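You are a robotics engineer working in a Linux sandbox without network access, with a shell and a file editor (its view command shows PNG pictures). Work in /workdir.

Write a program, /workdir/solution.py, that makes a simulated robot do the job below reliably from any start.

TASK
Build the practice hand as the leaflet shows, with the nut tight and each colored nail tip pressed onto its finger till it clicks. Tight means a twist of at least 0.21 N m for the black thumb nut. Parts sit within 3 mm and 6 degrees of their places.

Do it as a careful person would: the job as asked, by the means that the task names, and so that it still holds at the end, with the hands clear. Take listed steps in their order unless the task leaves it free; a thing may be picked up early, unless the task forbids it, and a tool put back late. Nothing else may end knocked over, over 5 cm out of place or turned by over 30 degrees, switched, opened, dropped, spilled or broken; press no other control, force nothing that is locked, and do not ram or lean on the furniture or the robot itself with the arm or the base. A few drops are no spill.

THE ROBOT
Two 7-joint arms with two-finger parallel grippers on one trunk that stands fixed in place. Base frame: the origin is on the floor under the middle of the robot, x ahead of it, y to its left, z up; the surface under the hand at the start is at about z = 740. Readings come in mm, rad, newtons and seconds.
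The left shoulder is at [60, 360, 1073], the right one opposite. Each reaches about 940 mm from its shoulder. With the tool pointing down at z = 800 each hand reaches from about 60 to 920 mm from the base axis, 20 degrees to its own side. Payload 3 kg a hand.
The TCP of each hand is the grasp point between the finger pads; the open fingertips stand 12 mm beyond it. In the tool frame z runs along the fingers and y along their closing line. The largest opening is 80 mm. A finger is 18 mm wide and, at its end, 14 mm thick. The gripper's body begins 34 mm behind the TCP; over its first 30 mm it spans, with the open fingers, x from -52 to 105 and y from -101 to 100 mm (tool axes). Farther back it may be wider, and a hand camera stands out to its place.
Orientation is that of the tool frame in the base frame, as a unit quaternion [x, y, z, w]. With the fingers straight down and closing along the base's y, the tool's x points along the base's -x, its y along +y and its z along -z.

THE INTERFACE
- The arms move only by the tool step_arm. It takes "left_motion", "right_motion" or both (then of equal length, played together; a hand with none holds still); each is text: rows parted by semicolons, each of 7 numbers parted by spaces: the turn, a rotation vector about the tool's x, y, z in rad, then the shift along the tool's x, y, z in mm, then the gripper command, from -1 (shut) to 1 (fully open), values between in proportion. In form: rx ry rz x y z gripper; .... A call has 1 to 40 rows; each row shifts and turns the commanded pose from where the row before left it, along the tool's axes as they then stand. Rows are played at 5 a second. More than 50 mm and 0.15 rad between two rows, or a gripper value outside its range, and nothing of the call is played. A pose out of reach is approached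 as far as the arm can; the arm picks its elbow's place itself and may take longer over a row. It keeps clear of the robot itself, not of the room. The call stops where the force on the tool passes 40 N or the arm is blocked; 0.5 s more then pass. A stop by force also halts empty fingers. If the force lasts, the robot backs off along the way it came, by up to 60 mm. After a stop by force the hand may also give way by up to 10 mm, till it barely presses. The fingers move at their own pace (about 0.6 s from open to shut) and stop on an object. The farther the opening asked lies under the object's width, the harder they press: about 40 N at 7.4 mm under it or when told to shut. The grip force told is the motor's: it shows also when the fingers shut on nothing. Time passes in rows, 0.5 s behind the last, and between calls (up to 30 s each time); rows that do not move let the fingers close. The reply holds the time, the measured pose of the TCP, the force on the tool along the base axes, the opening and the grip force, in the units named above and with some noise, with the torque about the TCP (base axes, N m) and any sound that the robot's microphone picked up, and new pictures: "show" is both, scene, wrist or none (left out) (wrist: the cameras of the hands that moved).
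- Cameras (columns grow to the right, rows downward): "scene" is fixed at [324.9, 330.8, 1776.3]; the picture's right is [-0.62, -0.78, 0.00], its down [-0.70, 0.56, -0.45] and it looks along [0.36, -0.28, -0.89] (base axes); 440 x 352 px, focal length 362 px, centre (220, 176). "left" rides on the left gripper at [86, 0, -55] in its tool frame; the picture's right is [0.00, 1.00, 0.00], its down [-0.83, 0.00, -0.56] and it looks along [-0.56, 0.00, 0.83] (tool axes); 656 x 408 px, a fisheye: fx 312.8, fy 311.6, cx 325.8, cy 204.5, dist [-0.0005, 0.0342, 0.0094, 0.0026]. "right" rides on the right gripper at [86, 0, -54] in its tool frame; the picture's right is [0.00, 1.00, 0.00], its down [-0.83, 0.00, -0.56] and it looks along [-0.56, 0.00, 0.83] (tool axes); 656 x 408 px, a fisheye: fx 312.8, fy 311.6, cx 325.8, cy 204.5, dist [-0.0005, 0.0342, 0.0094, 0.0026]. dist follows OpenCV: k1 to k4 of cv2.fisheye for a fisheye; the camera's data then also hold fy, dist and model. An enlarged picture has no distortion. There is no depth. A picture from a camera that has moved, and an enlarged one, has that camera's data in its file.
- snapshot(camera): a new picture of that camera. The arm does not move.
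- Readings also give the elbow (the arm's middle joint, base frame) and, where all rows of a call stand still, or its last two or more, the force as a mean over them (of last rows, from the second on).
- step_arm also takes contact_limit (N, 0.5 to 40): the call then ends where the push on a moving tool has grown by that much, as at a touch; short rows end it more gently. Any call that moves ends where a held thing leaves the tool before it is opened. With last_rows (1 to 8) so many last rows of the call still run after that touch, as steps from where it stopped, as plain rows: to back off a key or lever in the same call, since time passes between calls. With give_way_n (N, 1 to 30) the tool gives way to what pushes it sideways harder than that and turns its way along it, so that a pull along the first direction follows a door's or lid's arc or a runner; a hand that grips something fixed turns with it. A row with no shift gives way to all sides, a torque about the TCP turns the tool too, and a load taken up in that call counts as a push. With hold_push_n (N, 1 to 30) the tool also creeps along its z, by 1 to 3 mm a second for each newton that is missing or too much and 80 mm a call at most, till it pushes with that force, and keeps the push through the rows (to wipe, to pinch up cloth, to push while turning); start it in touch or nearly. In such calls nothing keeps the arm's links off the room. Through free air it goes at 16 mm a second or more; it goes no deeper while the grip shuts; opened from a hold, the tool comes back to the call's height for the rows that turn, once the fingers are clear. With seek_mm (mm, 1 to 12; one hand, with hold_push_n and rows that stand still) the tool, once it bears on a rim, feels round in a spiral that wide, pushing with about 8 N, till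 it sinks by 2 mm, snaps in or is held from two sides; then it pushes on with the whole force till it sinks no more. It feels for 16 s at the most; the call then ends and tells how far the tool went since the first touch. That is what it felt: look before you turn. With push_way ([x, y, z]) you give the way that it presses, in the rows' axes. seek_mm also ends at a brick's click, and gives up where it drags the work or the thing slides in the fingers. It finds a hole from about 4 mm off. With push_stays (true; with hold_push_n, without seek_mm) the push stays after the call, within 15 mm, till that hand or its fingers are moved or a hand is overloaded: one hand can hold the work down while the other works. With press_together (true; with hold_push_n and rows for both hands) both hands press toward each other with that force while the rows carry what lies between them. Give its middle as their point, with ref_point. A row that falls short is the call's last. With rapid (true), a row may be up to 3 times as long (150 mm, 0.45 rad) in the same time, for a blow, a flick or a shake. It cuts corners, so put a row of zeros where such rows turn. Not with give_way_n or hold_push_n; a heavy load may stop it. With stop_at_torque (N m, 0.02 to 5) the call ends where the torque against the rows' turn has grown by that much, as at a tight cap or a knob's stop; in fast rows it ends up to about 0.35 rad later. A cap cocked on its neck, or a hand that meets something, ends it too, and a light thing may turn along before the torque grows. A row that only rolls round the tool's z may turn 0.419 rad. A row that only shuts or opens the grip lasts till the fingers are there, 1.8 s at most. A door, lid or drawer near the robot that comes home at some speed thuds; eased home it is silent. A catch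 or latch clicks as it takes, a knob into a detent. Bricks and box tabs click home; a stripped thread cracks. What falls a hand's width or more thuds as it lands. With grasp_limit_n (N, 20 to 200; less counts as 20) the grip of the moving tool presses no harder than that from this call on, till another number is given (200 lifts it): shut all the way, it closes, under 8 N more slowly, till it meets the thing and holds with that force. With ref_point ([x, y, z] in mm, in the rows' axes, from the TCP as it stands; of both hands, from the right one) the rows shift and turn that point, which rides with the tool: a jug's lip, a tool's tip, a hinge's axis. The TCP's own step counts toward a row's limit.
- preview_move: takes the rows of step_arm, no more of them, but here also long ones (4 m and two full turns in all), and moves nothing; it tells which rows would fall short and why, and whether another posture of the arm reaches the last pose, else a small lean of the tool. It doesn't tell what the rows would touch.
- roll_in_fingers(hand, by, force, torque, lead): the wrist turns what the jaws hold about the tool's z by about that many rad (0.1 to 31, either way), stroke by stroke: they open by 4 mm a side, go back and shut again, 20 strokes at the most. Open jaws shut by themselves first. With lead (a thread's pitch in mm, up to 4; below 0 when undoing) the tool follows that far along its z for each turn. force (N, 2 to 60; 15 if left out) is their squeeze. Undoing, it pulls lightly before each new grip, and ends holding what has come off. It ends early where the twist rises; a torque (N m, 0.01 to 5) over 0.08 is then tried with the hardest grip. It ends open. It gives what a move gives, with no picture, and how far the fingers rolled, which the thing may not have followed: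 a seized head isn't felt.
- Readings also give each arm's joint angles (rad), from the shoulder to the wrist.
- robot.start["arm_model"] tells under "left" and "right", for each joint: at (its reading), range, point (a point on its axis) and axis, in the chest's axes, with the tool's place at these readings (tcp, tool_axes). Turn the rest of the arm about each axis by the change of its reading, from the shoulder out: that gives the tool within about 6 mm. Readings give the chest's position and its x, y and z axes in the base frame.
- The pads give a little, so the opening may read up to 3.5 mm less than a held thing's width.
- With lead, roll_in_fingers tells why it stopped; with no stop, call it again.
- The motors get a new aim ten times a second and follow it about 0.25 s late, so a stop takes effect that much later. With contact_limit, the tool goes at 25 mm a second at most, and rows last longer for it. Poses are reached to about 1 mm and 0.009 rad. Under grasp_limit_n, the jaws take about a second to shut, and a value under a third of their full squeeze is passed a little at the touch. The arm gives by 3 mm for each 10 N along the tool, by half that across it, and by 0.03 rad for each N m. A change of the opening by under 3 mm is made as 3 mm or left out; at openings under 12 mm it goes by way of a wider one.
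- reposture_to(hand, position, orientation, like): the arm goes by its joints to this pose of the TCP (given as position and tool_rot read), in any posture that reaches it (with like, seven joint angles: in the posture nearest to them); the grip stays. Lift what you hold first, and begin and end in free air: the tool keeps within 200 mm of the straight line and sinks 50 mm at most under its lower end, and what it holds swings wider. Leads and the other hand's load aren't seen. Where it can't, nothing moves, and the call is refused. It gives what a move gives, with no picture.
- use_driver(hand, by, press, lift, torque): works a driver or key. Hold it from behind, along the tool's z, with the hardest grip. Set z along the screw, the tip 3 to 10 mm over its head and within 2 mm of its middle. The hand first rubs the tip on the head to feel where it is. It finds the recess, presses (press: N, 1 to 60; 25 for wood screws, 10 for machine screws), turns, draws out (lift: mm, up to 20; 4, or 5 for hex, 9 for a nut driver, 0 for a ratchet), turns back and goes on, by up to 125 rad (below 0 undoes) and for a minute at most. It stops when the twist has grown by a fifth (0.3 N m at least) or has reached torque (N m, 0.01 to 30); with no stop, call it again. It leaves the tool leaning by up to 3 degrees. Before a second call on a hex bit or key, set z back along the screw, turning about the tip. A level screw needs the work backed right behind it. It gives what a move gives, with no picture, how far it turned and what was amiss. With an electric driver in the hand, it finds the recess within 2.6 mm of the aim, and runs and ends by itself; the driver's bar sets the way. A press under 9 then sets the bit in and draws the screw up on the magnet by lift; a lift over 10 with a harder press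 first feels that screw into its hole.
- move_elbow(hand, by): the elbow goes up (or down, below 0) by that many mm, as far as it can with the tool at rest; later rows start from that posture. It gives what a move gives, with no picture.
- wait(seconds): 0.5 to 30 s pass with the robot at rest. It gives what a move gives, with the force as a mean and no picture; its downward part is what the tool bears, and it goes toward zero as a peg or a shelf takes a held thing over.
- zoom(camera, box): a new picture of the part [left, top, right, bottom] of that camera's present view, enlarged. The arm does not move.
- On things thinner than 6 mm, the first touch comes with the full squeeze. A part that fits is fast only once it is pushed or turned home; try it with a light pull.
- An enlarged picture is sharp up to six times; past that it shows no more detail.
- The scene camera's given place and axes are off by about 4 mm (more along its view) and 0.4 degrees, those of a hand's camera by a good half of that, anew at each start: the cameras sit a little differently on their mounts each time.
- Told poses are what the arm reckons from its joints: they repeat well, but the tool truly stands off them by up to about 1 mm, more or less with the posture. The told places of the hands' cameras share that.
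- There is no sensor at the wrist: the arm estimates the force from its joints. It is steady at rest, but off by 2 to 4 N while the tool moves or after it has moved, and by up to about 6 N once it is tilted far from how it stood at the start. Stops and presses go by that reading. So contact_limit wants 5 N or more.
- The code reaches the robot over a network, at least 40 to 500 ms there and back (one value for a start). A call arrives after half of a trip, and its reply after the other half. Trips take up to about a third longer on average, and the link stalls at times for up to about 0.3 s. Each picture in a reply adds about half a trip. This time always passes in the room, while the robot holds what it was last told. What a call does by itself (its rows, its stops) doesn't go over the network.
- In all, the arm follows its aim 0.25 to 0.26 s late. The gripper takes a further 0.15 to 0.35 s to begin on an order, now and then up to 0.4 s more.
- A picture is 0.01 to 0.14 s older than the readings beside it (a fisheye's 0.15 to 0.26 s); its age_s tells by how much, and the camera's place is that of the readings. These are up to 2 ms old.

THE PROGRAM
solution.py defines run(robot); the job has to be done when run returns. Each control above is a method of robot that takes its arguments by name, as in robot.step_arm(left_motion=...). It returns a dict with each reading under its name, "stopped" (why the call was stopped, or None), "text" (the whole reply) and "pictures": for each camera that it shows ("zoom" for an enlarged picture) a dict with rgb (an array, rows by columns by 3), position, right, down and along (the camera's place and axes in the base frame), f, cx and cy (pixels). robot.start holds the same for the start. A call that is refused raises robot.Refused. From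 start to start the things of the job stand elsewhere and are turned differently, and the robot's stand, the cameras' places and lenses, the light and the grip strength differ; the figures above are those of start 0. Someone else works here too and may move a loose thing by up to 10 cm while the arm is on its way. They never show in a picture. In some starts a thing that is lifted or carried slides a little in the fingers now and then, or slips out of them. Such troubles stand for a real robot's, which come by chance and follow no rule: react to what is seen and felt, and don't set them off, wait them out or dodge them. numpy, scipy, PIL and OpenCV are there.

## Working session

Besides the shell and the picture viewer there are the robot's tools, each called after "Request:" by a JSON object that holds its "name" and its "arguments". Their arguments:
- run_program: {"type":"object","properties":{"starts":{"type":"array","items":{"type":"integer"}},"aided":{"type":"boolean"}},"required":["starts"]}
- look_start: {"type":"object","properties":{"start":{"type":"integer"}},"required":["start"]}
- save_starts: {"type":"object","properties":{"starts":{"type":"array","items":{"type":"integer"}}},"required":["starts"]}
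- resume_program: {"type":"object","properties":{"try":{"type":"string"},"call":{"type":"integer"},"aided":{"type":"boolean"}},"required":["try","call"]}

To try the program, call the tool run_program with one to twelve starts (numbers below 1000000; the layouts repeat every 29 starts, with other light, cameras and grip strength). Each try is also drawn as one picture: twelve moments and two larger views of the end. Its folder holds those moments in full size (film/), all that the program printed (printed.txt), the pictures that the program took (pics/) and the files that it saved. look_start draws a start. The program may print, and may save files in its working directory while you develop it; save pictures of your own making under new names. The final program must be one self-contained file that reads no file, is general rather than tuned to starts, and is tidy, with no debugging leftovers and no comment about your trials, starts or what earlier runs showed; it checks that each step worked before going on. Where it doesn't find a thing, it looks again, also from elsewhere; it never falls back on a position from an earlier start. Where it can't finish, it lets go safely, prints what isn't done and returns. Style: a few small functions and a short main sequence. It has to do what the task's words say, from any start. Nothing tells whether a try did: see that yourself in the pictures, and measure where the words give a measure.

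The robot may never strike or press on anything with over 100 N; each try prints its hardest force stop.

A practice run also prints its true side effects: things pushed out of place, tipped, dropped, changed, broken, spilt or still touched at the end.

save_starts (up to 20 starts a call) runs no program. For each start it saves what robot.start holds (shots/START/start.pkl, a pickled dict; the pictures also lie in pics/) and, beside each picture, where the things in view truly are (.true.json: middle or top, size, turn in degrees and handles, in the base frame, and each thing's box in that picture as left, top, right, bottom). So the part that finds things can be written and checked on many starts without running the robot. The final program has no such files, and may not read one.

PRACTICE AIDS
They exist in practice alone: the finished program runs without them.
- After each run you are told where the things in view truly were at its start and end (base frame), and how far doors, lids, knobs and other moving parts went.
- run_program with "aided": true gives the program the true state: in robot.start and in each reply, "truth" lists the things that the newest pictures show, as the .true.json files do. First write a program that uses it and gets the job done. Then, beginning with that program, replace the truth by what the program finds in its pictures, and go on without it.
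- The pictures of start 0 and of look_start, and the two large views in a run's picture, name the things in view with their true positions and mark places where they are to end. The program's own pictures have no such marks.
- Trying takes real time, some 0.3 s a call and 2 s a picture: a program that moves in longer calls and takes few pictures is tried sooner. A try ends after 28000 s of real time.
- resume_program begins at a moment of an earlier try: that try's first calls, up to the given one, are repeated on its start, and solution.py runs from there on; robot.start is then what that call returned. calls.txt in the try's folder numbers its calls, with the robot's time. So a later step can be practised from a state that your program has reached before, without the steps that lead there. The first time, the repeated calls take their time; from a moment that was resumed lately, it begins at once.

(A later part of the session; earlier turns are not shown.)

```bash
cd /workdir; ls; ls src; wc -l src/*.py; cat mk.sh
```

```text
calL.pkl
calL2.pkl
dev.py
devfit.py
exp1.py
fing.pkl
fing2.pkl
fit2.py
fit2_stand.py
fit3.py
fit_cover.py
fit_fing.py
fit_fing2.py
fit_jaw.py
fit_nail.py
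fit_palm.py
fit_stand.py
lay.py
lg.sh
lib0.py
mk.sh
mont.py
nail.pkl
pics
pk.py
pos8.pkl
runs
shots
solution.py
src
stand.pkl
start0
t1.py
t2.py
t3.py
t4.py
t5.py
t6.py
t7.py
t8.py
t9.py
tools.py
v
vv.py
a_base.py
b_shapes.py
c_fit.py
d_spot.py
e_arm.py
f_bench.py
g_pick.py
h_build.py
x_hooks.py
y_exp.py
y_full.py
   58 src/a_base.py
  203 src/b_shapes.py
  176 src/c_fit.py
   55 src/d_spot.py
  115 src/e_arm.py
  187 src/f_bench.py
  165 src/g_pick.py
   79 src/h_build.py
   52 src/x_hooks.py
   19 src/y_exp.py
   32 src/y_full.py
 1141 total
#!/bin/bash
# mk.sh [extra files]: build solution.py
cat src/[a-w]_*.py "$@" > solution.py; python3 -c "import ast;ast.parse(open('solution.py').read())"
```

```bash
cd /workdir; cat src/a_*.py src/b_*.py src/c_*.py
```

```text
"""Builds the practice hand: palm, five fingers, cover, nut and five nail tips.

Lengths are in mm and angles in degrees.  A pose is a 4x4 matrix.  The pose of a gripper is kept with z up
and x pointing from its camera to its jaws, so that the identity means "straight down, camera on the near side".
"""
from dataclasses import dataclass, field
from functools import cached_property
from itertools import islice, product

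import cv2
import numpy as np
from numpy.linalg import inv, norm
from scipy.sparse.csgraph import dijkstra
from scipy.spatial import ConvexHull, KDTree, distance_matrix
from scipy.spatial.transform import Rotation


class Failed(Exception):
    """A step that cannot be finished."""


class Lost(Exception):
    """A part is not, or no longer, where it was taken to be."""


# ---------------------------------------------------------------- poses

def frame(x=0, y=0, z=0, rx=0, ry=0, rz=0):
    """The pose made of a shift and a rotation vector."""
    pose = np.eye(4)
    pose[:3, :3] = Rotation.from_rotvec([rx, ry, rz], degrees=True).as_matrix()
    pose[:3, 3] = x, y, z
    return pose


def vector(pose):
    """The six numbers that frame() makes this pose from."""
    return np.r_[pose[:3, 3], Rotation.from_matrix(pose[:3, :3]).as_rotvec(degrees=True)]


def apply(pose, points):
    return np.asarray(points, float) @ pose[:3, :3].T + pose[:3, 3]


def heading(pose):
    return np.degrees(np.arctan2(pose[1, 0] - pose[0, 1], pose[0, 0] + pose[1, 1]))


def wrap(angle):
    return (angle + 180) % 360 - 180


def raised(pose, by):
    return frame(z=by) @ pose


TOOL = frame(ry=180)
CAMERA = np.array([[0, .8269, .5623, -85.6], [1, 0, 0, 0], [0, .5623, -.8269, 54.5], [0, 0, 0, 1]])


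# ---------------------------------------------------------------- shapes (z = 0 is a part's underside)

@dataclass
class Finger:
    colour: str     # of its T and of its slot's floor
    nail: str       # colour of the nail tip that it gets
    slot: tuple     # x, y and direction of its slot's mouth in the palm
    splay: float    # angle between its T and its body
    length: float
    radius: float

    @property
    def peg(self):
        return 3.3 - self.length


FINGERS = {
    'index': Finger('blue', 'red', (-46, 31.5, 0), -22, 65.7, 8.7),
    'thumb': Finger('white', 'teal', (-6, 43, -90), 32, 51.9, 9.3),
    'little': Finger('black', 'orange', (-46, -31.5, 0), 27, 53.9, 8.0),
    'ring': Finger('yellow', 'purple', (-46, -10.5, 0), 10, 67.7, 8.7),
    'middle': Finger('green', 'pink', (-46, 10.5, 0), -6, 73.9, 8.7),
}
NAILS = {finger.nail: name for name, finger in FINGERS.items()}
PALM_TOP, COVER_TOP, NUT_HEIGHT, STUD_TOP, PAD_TOP, NAIL_BED = 18, 31, 16, 43.5, 4.5, 12.5
STAND_HEIGHT, POST_HEIGHT = 22, 18.2


@dataclass
class Shape:
    lines: list = field(default_factory=list)    # polylines along sharp edges
    solids: list = field(default_factory=list)   # convex pieces whose outlines show
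    blocks: list = field(default_factory=list)   # convex pieces that only hide things
    marks: list = field(default_factory=list)    # (colour, points): how it looks from above

    def __post_init__(self):
        self.hulls = [ConvexHull(piece) for piece in self.solids + self.blocks]

    @cached_property
    def cloud(self):
        """Points all over the surface, to keep the gripper away from."""
        points = []
        for hull in self.hulls:
            step = max(3, np.ptp(hull.points, axis=0).max() / 30)
            for triangle in hull.points[hull.simplices]:
                n = int(np.ptp(triangle, axis=0).max() / step) + 1
                points.append(np.array([(a, b, n - a - b) for a in range(n + 1) for b in range(n + 1 - a)]) @ triangle / n)
        points = np.vstack(points)
        return points[np.unique(np.round(points / 2), axis=0, return_index=True)[1]]

    @cached_property
    def middle(self):
        return (self.cloud.min(0) + self.cloud.max(0)) / 2


def level(xy, z):
    return np.c_[np.array(xy, float), np.full(len(xy), z)]


def circle(x, radius, z, n=32):
    turn = np.linspace(0, 2 * np.pi, n + 1)
    return level(np.c_[x + radius * np.cos(turn), radius * np.sin(turn)], z)


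def lathe(x, *profile):
    return np.vstack([circle(x, radius, z) for radius, z in profile])


def box(xs, ys, zs, radius=0):
    """Corners of a box, rounded off if a radius is given."""
    arc = np.radians([0, 30, 60, 90])
    ball = np.array([[np.cos(a) * np.cos(b), np.cos(a) * np.sin(b), np.sin(a)] for a in arc for b in arc])
    corners = zip(product(xs, ys, zs), product((-1, 1), repeat=3))
    return np.unique(np.vstack([corner + radius * (ball - 1) * side for corner, side in corners]), axis=0)


def grid(xs, ys, z, step):
    return level(list(product(*(np.linspace(a, b, int(abs(b - a) / step) + 2) for a, b in (xs, ys)))), z)


def section(x, half_width, middle, half_height, squareness, arc):
    turn = np.radians(np.arange(0, arc + 1, 15))
    y, z = (np.sign(v) * abs(v) ** squareness for v in (np.cos(turn), np.sin(turn)))
    return np.c_[np.full(len(turn), x), half_width * y, middle + half_height * z]


def tee(start, play):
    """Outline of a finger's T, or with some play of its slot."""
    side = [(start, 4 + play), (9 - play, 4 + play), (9 - play, 7 + play), (18 + play, 7 + play)]
    return side + [(x, -y) for x, y in side[::-1]]


def slot_pose(name):
    x, y, turn = FINGERS[name].slot
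    return frame(x, y, rz=turn)


PALM_BODY = np.array([(22, 25.5), (12.5, 41), (9, 43), (-42, 43), (-45, 42.3), (-46, 40), (-46, -40), (-45, -42.3),
                      (-42, -43), (-20, -43), (1, -39.6), (4.5, -38.4), (21.5, -25.5)])
PALM_WRIST = np.array([(22, -25), (50.5, -25), (53.3, -23.7), (54, -21), (54, 21), (53.3, 23.7), (50.5, 25), (22, 25)])


def slab(*profile):
    """The two convex halves of the palm's outline, drawn in by (inset, z)."""
    halves = [PALM_BODY, np.vstack([PALM_WRIST, [(5, 25), (5, -25)]])]
    return [np.vstack([level(xy - inset * (2 * xy - xy.min(0) - xy.max(0)) / np.ptp(xy, axis=0), z)
                       for inset, z in profile]) for xy in halves]


def slab_marks(z):
    inner = np.vstack([grid((-20, 6), (-30, 16), z, 14), grid((20, 47), (-18, 18), z, 20), [(-22, 36, z), (7, 36, z)]])
    outer = [(30, 37), (45, 37), (30, -37), (45, -37), (66, 12), (66, -12), (-58, 30), (-58, 0), (-58, -30),
             (-30, 55), (0, 55), (-30, -55), (0, -52)]
    return [('skin', inner), ('table', level(outer, z))]


def palm_shape():
    slots = {name: apply(slot_pose(name), level(tee(0, .45), PALM_TOP)) for name in FINGERS}
    order = [slots[name] for name in ('index', 'middle', 'ring', 'little')]
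    body, wrist = level(PALM_BODY, PALM_TOP), level(PALM_WRIST, PALM_TOP)
    outline = np.vstack([body[:3], slots['thumb'], body[3:6], *order, body[6:], wrist])
    floors = np.array([apply(slot_pose(name), (13, 0, 13)) for name in FINGERS])
    return Shape(lines=[outline, circle(0, 4.4, PALM_TOP), circle(34, 4, PALM_TOP)],
                 blocks=slab((3, 0), (1, 8), (1, PALM_TOP - 1)), marks=slab_marks(13) + [('not skin', floors)])


def cover_shape():
    top = COVER_TOP - PALM_TOP
    floors = np.array([apply(slot_pose(name), (13, 0, 8)) for name in FINGERS])
    return Shape(lines=[circle(0, 4.4, top), circle(34, 4, top)], marks=slab_marks(8) + [('skin', floors)],
                 solids=slab((0, 0), (0, 4.5), (1.1, 8), (3.6, 11), (7, top)))


def finger_shape(finger):
    turn, n = frame(rz=-finger.splay), finger.length
    stations = [0, 1.5, 6, .25 * n, .385 * n, .53 * n, n - 22, n - 17.5, n - 5.7, n - 1.5, n]
    widths = [.71, .91, 1, .96, 1.01, .91, .93, .86, .83, .65, .41]
    tops = [12.5, 15.5, 17.7, 16.6, 17.6, 15.8, 15.5, NAIL_BED, NAIL_BED, 11, 9]
    bottoms = [0] * 9 + [.8, 3.7]
    rings = [section(-5 - x, w * finger.radius, (top + low) / 2, (top - low) / 2, .75, 345)
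             for x, w, top, low in zip(stations, widths, tops, bottoms)]
    body = [np.vstack(rings[a:b + 1]) for a, b in ((0, 3), (3, 5), (5, 7), (7, 10))]
    peg, foot = lathe(finger.peg, (2.2, NAIL_BED), (2.2, 15.4), (1.5, 16.4)), lathe(-2 - n, (3.5, 0), (4, 6))
    beside = np.vstack([grid((-n, -10), (-20, 20), 9, 41), [(-n - 16, 0, 9)]])
    return Shape(lines=[apply(turn, level(tee(1, 0), 13.6))],
                 solids=body + [peg, foot, apply(turn, box((9, 18), (-7, 7), (7.5, 13.6)))],
                 blocks=[apply(turn, box((0, 17), (-4, 4), (7.5, 13.6)))],
                 marks=[('skin', grid((-n + 2, -10), (-3, 3), 9, 10)), ('table', beside),
                        (finger.colour, apply(turn, grid((8, 15), (-2.5, 2.5), 9, 4)))])


def nail_shape(colour):
    """The origin is the socket's mouth; the pointed end lies toward -x."""
    stations = [(7.4, 5.45, 5.15), (5.9, 7.5, 7.1), (0, 7.85, 7.65), (-8.9, 7.75, 7.4), (-15.3, 6.1, 5.7), (-19.1, 3.15, 3.6),
                (-20.35, .7, 2.1)]
    return Shape(lines=[circle(0, 2.45, 0)], solids=[np.vstack([section(x, w, 0, top, .6, 180) for x, w, top in stations])],
                 marks=[(colour, grid((-14, 4), (-4, 4), 4, 5)),
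                        ('not ' + colour, np.vstack([grid((-15, 3), (-14, 14), 4, 29), [(-28, 0, 4), (15, 0, 4)]]))])


def nut_shape():
    return Shape(lines=[circle(0, 4.35, NUT_HEIGHT), circle(0, 15, NUT_HEIGHT)],
                 solids=[lathe(0, (15, 0), (15.8, 1), (15.8, NUT_HEIGHT - 1), (15, NUT_HEIGHT))],
                 marks=[('black', circle(0, 10, 8, 12)), ('table', circle(0, 28, 8, 12))])


def stand_shape():
    """The origin is the stud's foot on the block; x points to the wrist and y to the thumb."""
    rests = [((-128, -72), (-72, 72)), ((-54.1, -14), (65.9, 104.1))]
    plate = np.vstack([grid((-60, 50), (-70, -40), 0, 35), grid((5, 50), (45, 98), 0, 35), [(-105, 95, 0)]])
    return Shape(solids=[lathe(0, (3.8, 0), (3.97, STUD_TOP - 1.4), (2.95, STUD_TOP)),
                         lathe(34, (3.5, 0), (3.5, 26), (2.3, 27.5)), box((-134, 62), (-84, 112), (-30, -11.8), 3.4),
                         *(box(xs, ys, (-20, PAD_TOP), 3.6) for xs, ys in rests)],
                 blocks=[box((-26, 46), (-20, 20), (-12, 0)), box((-136, 64), (-86, 114), (-32, -21))],
                 marks=[('black', grid((-121, -79), (-64, 64), 0, 30)), ('black', grid((-46, -22), (74, 96), 0, 15)),
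                        ('white', plate)])


def leaflet_shape():
    """The origin is the middle of the foot of the sheet, which leans back toward +x."""
    rim = np.array([(145, 210, 260), (0, 210, 0), (0, -210, 0), (145, -210, 260)])
    ahead = np.vstack([grid((-16, -12), (-200, 200), 0, 50), grid((-8, 4), (-228, 228), 0, 500)])
    return Shape(lines=[rim], blocks=[np.vstack([rim + (2, 0, 0), [(193, 210, 0), (193, -210, 0)]])],
                 marks=[('white', grid((8, 20), (-190, 190), 0, 40)), ('table', ahead)])


def jaws_shape(opening):
    """The black pads' edges and the white fingers behind them, in the gripper's frame."""
    lines, blocks = [], []
    for side in (1, -1):
        place = frame(y=side * opening / 2) @ np.diag([1, side, 1, 1])
        lines += [apply(place, line) for line in JAW_LINES]
        blocks += [apply(place, box((-8.4, 8.4), (0, 14), (-9.5, 5.3))),
                   apply(place, np.vstack([box((-9, 9), (10.5, 15), (3, 5)), box((-10, 10), (24, 38), (27, 40))]))]
    return Shape(lines=lines, blocks=blocks)


JAW_LINES = [[(-8.85, 9.6, 5.6), (-8.4, 9, -9.9), (-8.4, 1.5, -9.9)], [(8.85, 1, 5.6), (8.85, 8, 5.6), (-8.85, 8.45, 5.6)]]
SHAPES = {'leaflet': leaflet_shape(), 'stand': stand_shape(), 'palm': palm_shape(), 'cover': cover_shape(), 'nut': nut_shape(),
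          **{name: finger_shape(finger) for name, finger in FINGERS.items()},
          **{colour: nail_shape(colour) for colour in NAILS}}


# ---------------------------------------------------------------- fitting shapes to pictures

@dataclass(eq=False)
class Body:
    shape: Shape
    pose: np.ndarray
    doubt: tuple = (0,) * 6   # how far the pose may be off, along and about its own axes
    support: float = 0        # share of its edges that the last fit found in the pictures


class View:
    """A picture from a hand's camera, which sits on the gripper as the body `mount` says."""

    def __init__(self, picture, tcp, mount):
        self.picture, self.mount = picture, mount
        axes = np.column_stack([picture[axis] for axis in ('right', 'down', 'along')])
        self.gripper = frame(*tcp)
        self.gripper[:3, :3] = Rotation.from_matrix(axes @ CAMERA[:3, :3].T).as_matrix()
        self.rgb = cv2.GaussianBlur(np.asarray(picture['rgb'], np.float32), (0, 0), 1)
        self.image = 1.6 * self.rgb - self.rgb.mean(2, keepdims=True)   # makes more of hue than of shadows

    @property
    def camera(self):
        return self.gripper @ self.mount.pose

    def pixels(self, points):
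        return project(self.picture, apply(inv(self.camera), points))

    def inside(self, pixels):
        return np.all((pixels > 6) & (pixels < np.array(self.image.shape[1::-1]) - 7), axis=-1)


def project(lens, points):
    """Pixels of points given in the camera's frame."""
    flat = points[..., :2] / np.maximum(points[..., 2:], 1)
    if lens.get('model') == 'fisheye':
        radius = norm(flat, axis=-1, keepdims=True) + 1e-9
        angle = np.arctan(radius)
        flat = flat / radius * angle * np.polyval([*lens['dist'][::-1], 1], angle ** 2)
    return flat * (lens['f'], lens.get('fy', lens['f'])) + (lens['cx'] - .5, lens['cy'] - .5)


def hidden(points, eye, hull, margin):
    """Which points the convex hull, grown by the margin, hides from the eye."""
    height = points @ hull.equations[:, :3].T + hull.equations[:, 3] - margin
    slope = (eye - points) @ hull.equations[:, :3].T
    crossing = -height / np.where(abs(slope) < 1e-9, 1e-9, slope)
    return np.where(slope < 0, crossing, 0).max(1).clip(0) < np.where(slope >= 0, crossing, 1).min(1).clip(None, 1)


def edges(view, body, bodies):
    """Points along the body's visible edges and the edges' directions, in the body's frame."""
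    eye = (inv(body.pose) @ view.camera)[:3, 3]
    pieces = [np.stack([line[:-1], line[1:]], 1) for line in body.shape.lines]
    for hull in body.shape.hulls[:len(body.shape.solids)]:
        lit = hull.equations @ [*eye, 1] > 0
        face, k = np.nonzero(lit[:, None] & ~lit[hull.neighbors])
        pieces.append(hull.points[np.c_[hull.simplices[face, k - 1], hull.simplices[face, k - 2]]])
    ends = np.vstack(pieces)
    owner = np.repeat(np.arange(len(pieces)) - len(body.shape.lines), [len(piece) for piece in pieces])
    along = ends[:, 1] - ends[:, 0]
    span = norm(along, axis=1) / norm(ends.mean(1) - eye, axis=1) * view.picture['f'] + 1e-9
    marks = np.arange(3, span.sum(), 6)
    k = np.searchsorted(span.cumsum(), marks)
    points = ends[k, 1] - along[k] * ((span.cumsum()[k] - marks) / span[k])[:, None]
    seen = view.inside(view.pixels(apply(body.pose, points)))
    for other in bodies:
        across = inv(other.pose) @ body.pose
        for index, hull in enumerate(other.shape.hulls):
            own = (owner[k][seen, None] < 0) | (owner[k][seen, None] == index)
            margin = np.where(own, -.3, .1) if other is body else .7
            seen[seen] = ~hidden(apply(across, points[seen]), apply(across, eye), hull, margin)
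    return points[seen], along[k][seen] / norm(along[k][seen], axis=1, keepdims=True)


def normals(view, body, points, along):
    pixels = view.pixels(apply(body.pose, points))
    way = view.pixels(apply(body.pose, points + .01 * along)) - pixels
    return pixels, way[:, ::-1] * (-1, 1) / (norm(way, axis=1, keepdims=True) + 1e-12)


def sensitivity(view, pose, points):
    """How the pixels of points given in this pose's frame move with each of the pose's six numbers."""
    still = view.pixels(apply(pose, points))
    return np.stack([view.pixels(apply(pose @ frame(*step), points)) - still for step in np.eye(6) * .01], 2) / .01


def nearest_edges(view, pixels, normal, reach):
    """How far along each normal the picture has an edge; nan where it has none."""
    steps = np.arange(-reach - 2, reach + 3)
    strip = pixels[:, None] + normal[:, None] * steps[:, None]
    sideways = 2 * (normal[:, ::-1] * (-1, 1))[:, None]
    colour = sum(cv2.remap(view.image, (strip + k * sideways).astype(np.float32), None, cv2.INTER_LINEAR,
                           borderMode=cv2.BORDER_REPLICATE) for k in (-1, 0, 1)) / 3
    slope = norm(colour[:, 2:] - colour[:, :-2], axis=2) / 2
    peak = (slope[:, 1:-1] >= slope[:, 2:]) & (slope[:, 1:-1] >= slope[:, :-2])
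    merit = np.sqrt(slope[:, 1:-1]) * peak * np.exp(-.5 * (steps[2:-2] / reach) ** 2)
    best = merit.argmax(1)
    a, b, c = (slope[np.arange(len(best)), best + k] for k in range(3))
    offset = best - reach + np.clip(.5 * (a - c) / (a - 2 * b + c - 1e-9), -.5, .5)
    return np.where((merit.max(1) > 0) & (b > 1), offset, np.nan)


def search(view, body, bodies):
    """Moves the body, within its doubt, to where its edges lie best along the picture's."""
    slope = cv2.Sobel(view.image, -1, 1, 0) / 8 + 1j * cv2.Sobel(view.image, -1, 0, 1) / 8
    grain = (slope ** 2).sum(2)
    grain = np.dstack([grain.real, grain.imag]) / (abs(grain)[..., None] + 9)
    dice = np.random.default_rng(0)
    for share in (1, .4, .15):
        points, along = edges(view, body, bodies)
        if len(points) < 10:
            return
        keep = slice(None, None, len(points) // 250 + 1)
        pixels, normal = normals(view, body, points[keep], along[keep])
        tries = dice.normal(size=(4000, 6)) * body.doubt * share
        tries[0] = 0
        moves = np.einsum('pik,tk->tpi', sensitivity(view, body.pose, points[keep]), tries)
        blurred = cv2.GaussianBlur(grain, (0, 0), np.clip(moves.std() / 5, 1.5, 8))
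        found = cv2.remap(blurred, (pixels + moves).astype(np.float32), None, cv2.INTER_LINEAR)
        wanted = (normal @ (1, 1j)) ** 2
        merit = found[..., 0] @ wanted.real + found[..., 1] @ wanted.imag
        body.pose = body.pose @ frame(*tries[merit.argmax()])


def match(view, body, bodies, reach):
    """Linear equations for the body's pose and the camera's mount, in mm, with weights and the share that agrees."""
    points, along = edges(view, body, bodies)
    if len(points) < 10:
        return np.zeros((0, 12)), np.zeros(0), 1
    pixels, normal = normals(view, body, points, along)
    offset = nearest_edges(view, pixels, normal, reach)
    seen = apply(inv(view.camera) @ body.pose, points)
    moves = np.dstack([sensitivity(view, body.pose, points), -sensitivity(view, view.camera, seen)])
    mm = norm(seen, axis=1) / view.picture['f']
    return np.einsum('pi,pik->pk', normal, moves) * mm[:, None], offset * mm, mm.mean()


def fit(scenes, expected):
    """Refines all doubtful bodies in scenes of (view, bodies); expected holds their likely poses."""
    column = {body: slice(6 * k, 6 * k + 6) for k, body in enumerate(expected)}
    doubt = np.concatenate([body.doubt for body in expected]) + 1e-4
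    for reach in (8, 5, 3, 3):
        rows, offsets, scales, weights, agree = [], [], [], [], {body: [] for body in expected}
        for view, bodies in scenes:
            for body in bodies:
                if body in expected or view.mount in expected:
                    moves, offset, mm = match(view, body, bodies, reach)
                    found = np.isfinite(offset)
                    rows.append(np.zeros((found.sum(), len(doubt))))
                    for owner, part in ((body, moves[found, :6]), (view.mount, moves[found, 6:])):
                        if owner in expected:
                            rows[-1][:, column[owner]] = part
                    offsets.append(offset[found])
                    scales.append(np.full(found.sum(), max(reach / 4 * mm, .15)))
                    weights.append(np.full(found.sum(), 1500 / max(len(offset), 60)))
                    agree.get(body, []).extend(abs(offset) < max(1.2 * mm, .3))
        rows, offsets, scales, weights = map(np.concatenate, (rows, offsets, scales, weights))
        pull = np.concatenate([vector(inv(body.pose) @ pose) for body, pose in expected.items()])
        step = np.zeros(len(doubt))
        for _ in range(5):
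            trusted = rows.T * (weights / (1 + ((offsets - rows @ step) / scales) ** 2))
            step = np.linalg.solve(trusted @ rows + np.diag(doubt ** -2), trusted @ offsets + pull / doubt ** 2)
        for body in expected:
            body.pose = body.pose @ frame(*step[column[body]])
            body.support = np.mean(agree[body]) if len(agree[body]) >= 20 else 0


def locate(view, bodies):
    """Finds the doubtful ones among the bodies in one picture; the others only hide things."""
    expected = {body: body.pose for body in bodies if any(body.doubt)}
    for body in expected:
        search(view, body, bodies)
    fit([(view, bodies)], expected)
```

```bash
cd /workdir; cat src/d_*.py src/e_*.py src/f_*.py
```

```text
# ---------------------------------------------------------------- finding things by their colours

# Logarithms of brightness, red over green and blue over green, each against the table top's.
COLOURS = {'table': (-.05, 0, 0), 'white': (.4, .03, -.05), 'black': (-.9, .02, -.02), 'skin': (0, .27, -.23),
           'blue': (-.4, -.34, .43), 'green': (-.48, -.48, -.55), 'yellow': (-.12, .18, -1), 'red': (-.55, 1, -.05),
           'orange': (-.25, .54, -.7), 'pink': (.2, .29, .04), 'purple': (-.24, .26, .43), 'teal': (-.35, -.65, -.02)}
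WORK_AREA = (340, 980), (-660, 740)


def colour_maps(view, table):
    """For each colour, how surely each pixel has it."""
    spots = view.pixels(grid(*WORK_AREA, table, 8))
    column, row = spots[view.inside(spots)].astype(int).T
    logs = np.log(view.rgb + 2) - np.log(np.median(view.rgb[row, column], axis=0) + 2)
    tone = np.dstack([logs.mean(2), logs[..., 0] - logs[..., 1], logs[..., 2] - logs[..., 1]])
    odds = {name: 1 / (1 + (((tone - colour) / (.2, .08, .08)) ** 2).sum(2)) ** 3 for name, colour in COLOURS.items()}
    total = sum(odds.values())
    return {name: (odd / total).astype(np.float32) for name, odd in odds.items()}


def in_sight(view, points, bodies, margin):
    """Which of the points none of the bodies hides or holds."""
    seen = view.inside(view.pixels(points))
    for body in bodies:
        for hull in body.shape.hulls:
            back = inv(body.pose)
            seen[seen] = ~hidden(apply(back, points[seen]), apply(back, view.camera[:3, 3]), hull, margin)
    return seen


def spot(view, maps, shape, height, bodies, area=WORK_AREA, yaws=range(0, 360, 4)):
    """Up to three (merit, level pose at this height) in which the shape's marks suit the picture, the best first."""
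    anchor, cell, pad = shape.marks[0][1].mean(0), 2, 120
    xs, ys = (np.arange(low - pad * cell, high + pad * cell, cell) for low, high in area)
    ground = np.dstack([*np.meshgrid(xs, ys, indexing='ij'), np.full((len(xs), len(ys)), height + anchor[2])])
    pixels = view.pixels(ground).astype(np.float32)
    plans = []
    for colour, _ in shape.marks:
        chance = maps[colour.split()[-1]]
        plans.append(cv2.remap(1 - chance if colour.startswith('not') else chance, pixels, None, cv2.INTER_LINEAR))
    cells = np.random.default_rng(0).permutation(np.argwhere(plans[0][pad:-pad, pad:-pad] > .5) + pad)
    cells = cells[in_sight(view, ground[tuple(cells.T)], bodies, 0)][:12000]
    merits = np.ones((len(yaws), len(cells)))
    for merit, yaw in zip(merits, yaws):
        for plan, (_, points) in zip(plans, shape.marks):
            shifts = np.rint(apply(frame(rz=yaw), points - anchor)[:, :2] / cell).astype(int)
            merit *= plan.ravel()[(cells @ (len(ys), 1))[:, None] + shifts @ (len(ys), 1)].mean(1)
    found = []
    while len(found) < 3 and merits.max(initial=0) > .3:
        turn, best = np.unravel_index(merits.argmax(), merits.shape)
        found.append((merits.max(), frame(*ground[tuple(cells[best])], rz=yaws[turn]) @ frame(*-anchor)))
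        merits[:, norm(cells - cells[best], axis=1) * cell < 50] = 0
    return found


# ---------------------------------------------------------------- one arm

TIP = 12.3   # how far the jaws' tips stand beyond the TCP
GRIPPER_BODY = [box((-33, 33), (-101, 101), (34, 100)), box((-105, 52), (-26, 26), (34, 100)),
                box((-70, 70), (-70, 70), (100, 330))]


def jaw_boxes(opening):
    half = opening / 2
    return [piece * (1, side, 1) for side in (1, -1) for piece in (box((-9, 9), (half, half + 14.5), (-TIP, 8)),
                                                                   box((-11, 11), (half + 8, half + 38), (8, 34)))]


def collides(pose, opening, points, margin):
    """Whether any of the points lies within the margin of the gripper; the jaws get a third of it."""
    local = apply(inv(pose), points[norm(points[:, :2] - pose[:2, 3], axis=1) < 250])
    return any(np.all((local > piece.min(0) - gap) & (local < piece.max(0) + gap), axis=1).any()
               for pieces, gap in ((jaw_boxes(opening), margin / 3), (GRIPPER_BODY, margin)) for piece in pieces)


def lowest(pose, pieces):
    return apply(pose, np.vstack(pieces))[:, 2].min()


class Arm:
    def __init__(self, robot, side):
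        self.robot, self.side, self.reply = robot, side, robot.start
        self.outward = 1 if side == 'left' else -1
        self.shoulder = np.add(robot.start['chest position'], robot.start['arm_model'][side]['point'][0])
        self.mount = Body(Shape(), CAMERA)
        self.opening = 80
        self.held = None   # the part in the jaws, with its pose in the gripper's frame
        self.heard = ''

    def read(self, name):
        return self.reply[f'{self.side}_{name}']

    @property
    def pose(self):
        tool = frame(*self.read('position'))
        tool[:3, :3] = Rotation.from_quat(self.read('tool_rot')).as_matrix()
        return tool @ TOOL

    def wrist_zero(self, pose):
        """The heading at this place in which the last joint is in the middle of its range."""
        x, y, _ = pose[:3, 3] - self.shoulder
        return np.degrees(np.arctan2(y, x)) - 45 * self.outward

    def spare_reach(self, pose):
        """How much farther the arm could stretch; negative also where the wrist cannot turn so."""
        if abs(wrap(heading(pose) - self.wrist_zero(pose))) > 155 or pose[1, 3] * self.outward < -260:
            return -np.inf
        x, y, z = apply(inv(pose), self.shoulder)
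        return 711 - np.hypot(np.hypot(x, y) - 88, z - 207)

    def stop(self, pose):
        """The pose as place, tilt and heading, with the heading inside the wrist's range."""
        yaw = self.wrist_zero(pose) + wrap(heading(pose) - self.wrist_zero(pose))
        return np.r_[vector(pose @ frame(rz=-yaw))[:5], yaw]

    def path(self, stops, step):
        """Poses row by row from the present one through these stops."""
        for a, b in zip([self.stop(self.pose), *stops], stops):
            count = int(np.ceil(max(norm((b - a)[:3]) / step, norm((b - a)[3:]) / 7) - .01))
            for stop in np.linspace(a, b, count + 1)[1:]:
                yield frame(*stop[:5]) @ frame(rz=stop[5])

    def play(self, rows, **options):
        """Plays rows of turns and shifts in the tool's axes; tells whether they ran to their end."""
        for first in range(0, len(rows), 40):
            text = ';'.join(' '.join(f'{value:.5f}' for value in (*row, self.opening / 40 - 1))
                            for row in rows[first:first + 40])
            self.reply = self.robot.step_arm(**{f'{self.side}_motion': text}, **options)
            self.heard += self.reply.get('heard') or ''
            if self.reply['stopped']:
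                break
        if self.held and (self.read('finger_force') < 5 or self.read('width') < 5):
            raise Lost('it slipped out of the jaws')
        return not self.reply['stopped']

    def move(self, *poses, step=40, **options):
        rows, here = [], self.pose
        for pose in self.path([self.stop(pose) for pose in poses], step):
            shift = vector(inv(here @ TOOL) @ pose @ TOOL)
            rows.append([*np.radians(shift[3:]), *shift[:3]])
            here = pose
        return self.play(rows + [[0] * 6], **options)

    def set_jaws(self, opening):
        self.opening = min(opening, 80)
        self.play([[0] * 6])

    def let_go(self):
        self.held = None
        self.set_jaws(self.read('width') + 3.5)
        self.move(raised(self.pose, 12), raised(self.pose, 40), step=6)

    def jaws(self):
        return Body(jaws_shape(self.read('width')), self.pose)

    def snapshot(self):
        return View(self.robot.snapshot(camera=self.side)['pictures'][self.side], self.read('position'), self.mount)

    def zoom(self, points=None):
        """An enlarged picture of these points, or of the middle of the view."""
        low, high = np.array([124., 0]), np.array([532., 408])
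        if points is not None:
            pixels = project(self.robot.start['pictures'][self.side], apply(inv(self.pose @ self.mount.pose), points))
            pixels = pixels.clip((60, 0), (596, 408))
            middle, half = (pixels.min(0) + pixels.max(0)) / 2, np.clip(np.ptp(pixels, axis=0).max() / 2 + 15, 50, 204)
            low, high = (middle - half).clip(0), np.minimum(middle + half, (656, 408))
        reply = self.robot.zoom(camera=self.side, box=[*map(float, low), *map(float, high)])
        return View(reply['pictures']['zoom'], self.read('position'), self.mount)


# ---------------------------------------------------------------- the bench: what lies where, and getting about

PARTS = ['palm', *FINGERS, 'cover', 'nut', *NAILS]
LOOSE_HEIGHT = 30   # no loose part stands higher


def centre(body):
    return apply(body.pose, body.shape.middle)


def outline(body):
    return apply(body.pose, body.shape.cloud)


def around(point, radius):
    return [(max(low, at - radius), min(high, at + radius)) for at, (low, high) in zip(point, WORK_AREA)]


def best_fit(view, shape, poses, doubt, others):
    """The body that suits the picture best when fitted from each of these poses, or None."""
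    bodies = [Body(shape, pose, doubt) for pose in poses]
    for body in bodies:
        locate(view, [body, *others])
    return max(bodies, key=lambda body: body.support, default=None)


class Bench:
    def __init__(self, robot):
        self.arms = [Arm(robot, 'left'), Arm(robot, 'right')]
        self.table = 740
        self.placed = {}                  # the leaflet, the stand and the parts built in so far
        self.guesses = {}                 # where each loose part may lie, the likeliest pose first
        self.clutter = np.zeros((0, 3))   # points just over the table where something lies

    def known(self, but=None):
        """The things in place, as bodies that a fit leaves where they are."""
        return [Body(body.shape, body.pose) for name, body in self.placed.items() if name != but]

    def assembly(self):
        """Points on the stand and all that is built on it."""
        return np.vstack([outline(body) for name, body in self.placed.items() if name != 'leaflet'])

    def anchor(self, view, hiders):
        """Moves the assembly to where this picture shows the stand: an arm's errors differ from posture to posture."""
        stand = Body(SHAPES['stand'], self.placed['stand'].pose, (1.5, 1.5, 1.5, .01, .01, .4))
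        locate(view, [stand, *hiders, *self.known('stand')])
        change = stand.pose @ inv(self.placed['stand'].pose)
        for name in set(self.placed) - {'leaflet'} if stand.support > .6 else ():
            self.placed[name].pose = change @ self.placed[name].pose

    def headroom(self, arm, pose, points):
        """How far the gripper has to rise from this pose for it and its load to pass over what is under them."""
        lifts = [0]
        for piece in (*jaw_boxes(arm.opening), *GRIPPER_BODY, *([outline(arm.held)] if arm.held else [])):
            corners = apply(pose, piece)
            low, high = corners.min(0), corners.max(0)
            under = np.all((points[:, :2] > low[:2] - 25) & (points[:, :2] < high[:2] + 25), axis=1)
            lifts.append(points[under, 2].max(initial=self.table + LOOSE_HEIGHT) + 10 - low[2])
        return max(lifts)

    def cramped(self, arm, places):
        """How far these places are too near the leaflet, or too far from the shoulder, to turn the gripper freely."""
        ahead = apply(inv(self.placed['leaflet'].pose), places)
        return np.maximum(ahead[:, 0] - ahead[:, 2] / 2 + 105, norm((places - arm.shoulder)[:, :2], axis=1) - 780)

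    def detour(self, arm, start, end):
        """Stops on a way that takes the load over as little but bare table as it can."""
        stops = np.vstack([start[:3], end[:3], grid((400, 800), (-550, 550), start[2], 25)])
        things = np.vstack([self.clutter, self.assembly()])
        busy = KDTree(things[:, :2]).query(stops[:, :2])[0] < np.ptp(arm.held.shape.cloud[:, 0]) / 3 + 20
        cost, lengths = 1 + 5 * busy + 50 * (self.cramped(arm, stops) > 0), distance_matrix(stops[:, :2], stops[:, :2]) + .01
        _, onward = dijkstra(lengths * (lengths < 60) * (cost + cost[:, None]), indices=1, return_predecessors=True)
        way = [0]
        while way[-1] != 1:
            way.append(onward[way[-1]])
        return [np.r_[stops[k, :2], stop[2:]] for k, stop in zip(way, np.linspace(start, end, len(way)))]

    def travel(self, arm, goal):
        """Takes the gripper over everything to the goal."""
        for other in self.arms:
            if other is not arm:
                self.park(other)
        ends = [arm.stop(arm.pose), arm.stop(goal)]
        for end in ends:
            end[0] -= np.clip(self.cramped(arm, end[None, :3])[0], 0, 200)
        step, points = 20 if arm.held else 40, self.assembly()
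        route = [arm.pose, *arm.path([*(self.detour(arm, *ends) if arm.held else ends), arm.stop(goal)], step)]
        if not arm.move(*(raised(pose, self.headroom(arm, pose, points)) for pose in route), goal, step=step + 5):
            raise Lost(f'the {arm.side} arm was stopped on its way')

    def park(self, arm, shift=(0, 0)):
        home = frame(460 + shift[0], (420 + shift[1]) * arm.outward, self.table + 350)
        if norm(arm.pose[:3, 3] - home[:3, 3]) > 20:
            up = raised(arm.pose, max(0, self.table + 150 - arm.pose[2, 3]))
            arm.move(up, frame(min(0, 660 - up[0, 3])) @ up, home, step=48)

    def note_clutter(self, view, maps, area, bodies):
        points = grid(*area, self.table + 9, 3)
        points = points[in_sight(view, points, bodies, 3)]
        column, row = view.pixels(points).round().astype(int).T
        low, high = np.transpose(area)
        outside = np.any((self.clutter[:, :2] < low) | (self.clutter[:, :2] > high), axis=1)
        self.clutter = np.vstack([self.clutter[outside], points[maps['table'][row, column] < .2]])

    def survey(self, shift=(0, 0)):
        """Looks over the table with both hands' cameras."""
        for arm in self.arms:
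            self.park(arm, shift)
        views = [arm.snapshot() for arm in self.arms]
        looks = [(view, colour_maps(view, self.table), arm.jaws()) for view, arm in zip(views, self.arms)]
        for name, height, yaws, doubt in (('leaflet', 0, range(-36, 37, 3), (4, 15, .1, .1, .3, 2)),
                                          ('stand', STAND_HEIGHT, range(0, 360, 4), (5, 7, 1, .01, .01, 2))):
            if name not in self.placed:
                fits = [best_fit(view, SHAPES[name], [pose], doubt, [jaws]) for view, maps, jaws in looks
                        for _, pose in spot(view, maps, SHAPES[name], self.table + height, self.known(), yaws=yaws)]
                best = max(fits, key=lambda body: body.support, default=None)
                if best is None or best.support < .7:
                    return False
                self.placed[name] = best
        for name in set(PARTS) - set(self.placed):
            height = self.table + POST_HEIGHT * (name in NAILS)
            found = [hit for view, maps, jaws in looks for hit in spot(view, maps, SHAPES[name], height, [jaws, *self.known()])]
            self.guesses[name] = [pose for _, pose in sorted(found, key=lambda hit: -hit[0])]
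        for (view, maps, jaws), side in zip(looks, ((0, WORK_AREA[1][1]), (WORK_AREA[1][0], 0))):
            self.note_clutter(view, maps, (WORK_AREA[0], side), [jaws, *self.known()])
        return True

    def calibrate(self, arm):
        """Finds how the camera sits on the gripper, from the jaws and from the stand seen from two sides."""
        stand, scenes = self.placed['stand'], []
        arm.mount.pose = CAMERA
        for yaw, opening in ((0, 80), (-120 * arm.outward, 40)):
            arm.opening = opening
            self.travel(arm, frame(*apply(stand.pose, (-40, 10, 120)), rz=yaw))
            view, jaws = arm.zoom(), arm.jaws()
            seen = Body(jaws.shape, view.gripper, (2.5, 2.5, 2.5, 0, 0, 0))
            locate(view, [seen])
            arm.mount.pose = inv(seen.pose) @ view.camera
            jaws.pose, stand.doubt = view.gripper, (3, 3, 2, .01, .01, 1)
            locate(view, [stand, jaws])
            scenes.append((view, [stand, jaws]))
        arm.mount.doubt = (3, 3, 3, .25, .25, .25)
        for _ in range(2):
            fit(scenes, {stand: stand.pose, arm.mount: CAMERA})
        self.table = stand.pose[2, 3] - STAND_HEIGHT
        return min(stand.support, seen.support) > .6

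    def vantage(self, point):
        """An arm and a pose from which its camera looks down on the point."""
        arm = min(self.arms, key=lambda arm: norm(point[:2] - arm.shoulder[:2]))
        pose = frame(point[0] - 25, point[1], self.table + 150)
        way = (point - arm.shoulder) * (1, 1, 0) / norm((point - arm.shoulder)[:2])
        for back in range(0, 200, 15):
            if arm.spare_reach(frame(*-back * way) @ pose) > 0 and not collides(frame(*-back * way) @ pose, 80, outline(self.placed['leaflet']), 20):
                break
        return arm, frame(*-back * way) @ pose

    def inspect(self, name, guess):
        """Looks for the part from near by, round where it was thought to be."""
        shape = SHAPES[name]
        arm, pose = self.vantage(apply(guess, shape.middle))
        arm.opening = 80
        self.travel(arm, pose)
        view, area = arm.snapshot(), around(apply(guess, shape.middle), 130)
        maps, others = colour_maps(view, self.table), [arm.jaws(), *self.known()]
        for _, pose in spot(view, maps, shape, guess[2, 3], others, area)[:2]:
            turns = range(0, 360, 30) if name in NAILS else [0]
            starts = [pose @ frame(*shape.middle, rz=turn) @ frame(*-shape.middle) for turn in turns]
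            near = arm.zoom(apply(pose, shape.cloud))
            part = best_fit(near, shape, starts, (2, 2, .5, .01, .01, 8 if name in NAILS else 3), others)
            if part.support > .6:
                self.note_clutter(view, maps, area, [part, *others])
                return part
        return None

    def find(self, name):
        for shift in (None, (0, 0), (110, -130), (-60, -60)):
            if shift is not None:
                self.survey(shift)
            while self.guesses[name]:
                part = self.inspect(name, self.guesses[name].pop(0))
                if part:
                    self.guesses[name].insert(0, part.pose)
                    return part
        raise Failed('it is nowhere to be seen')
```

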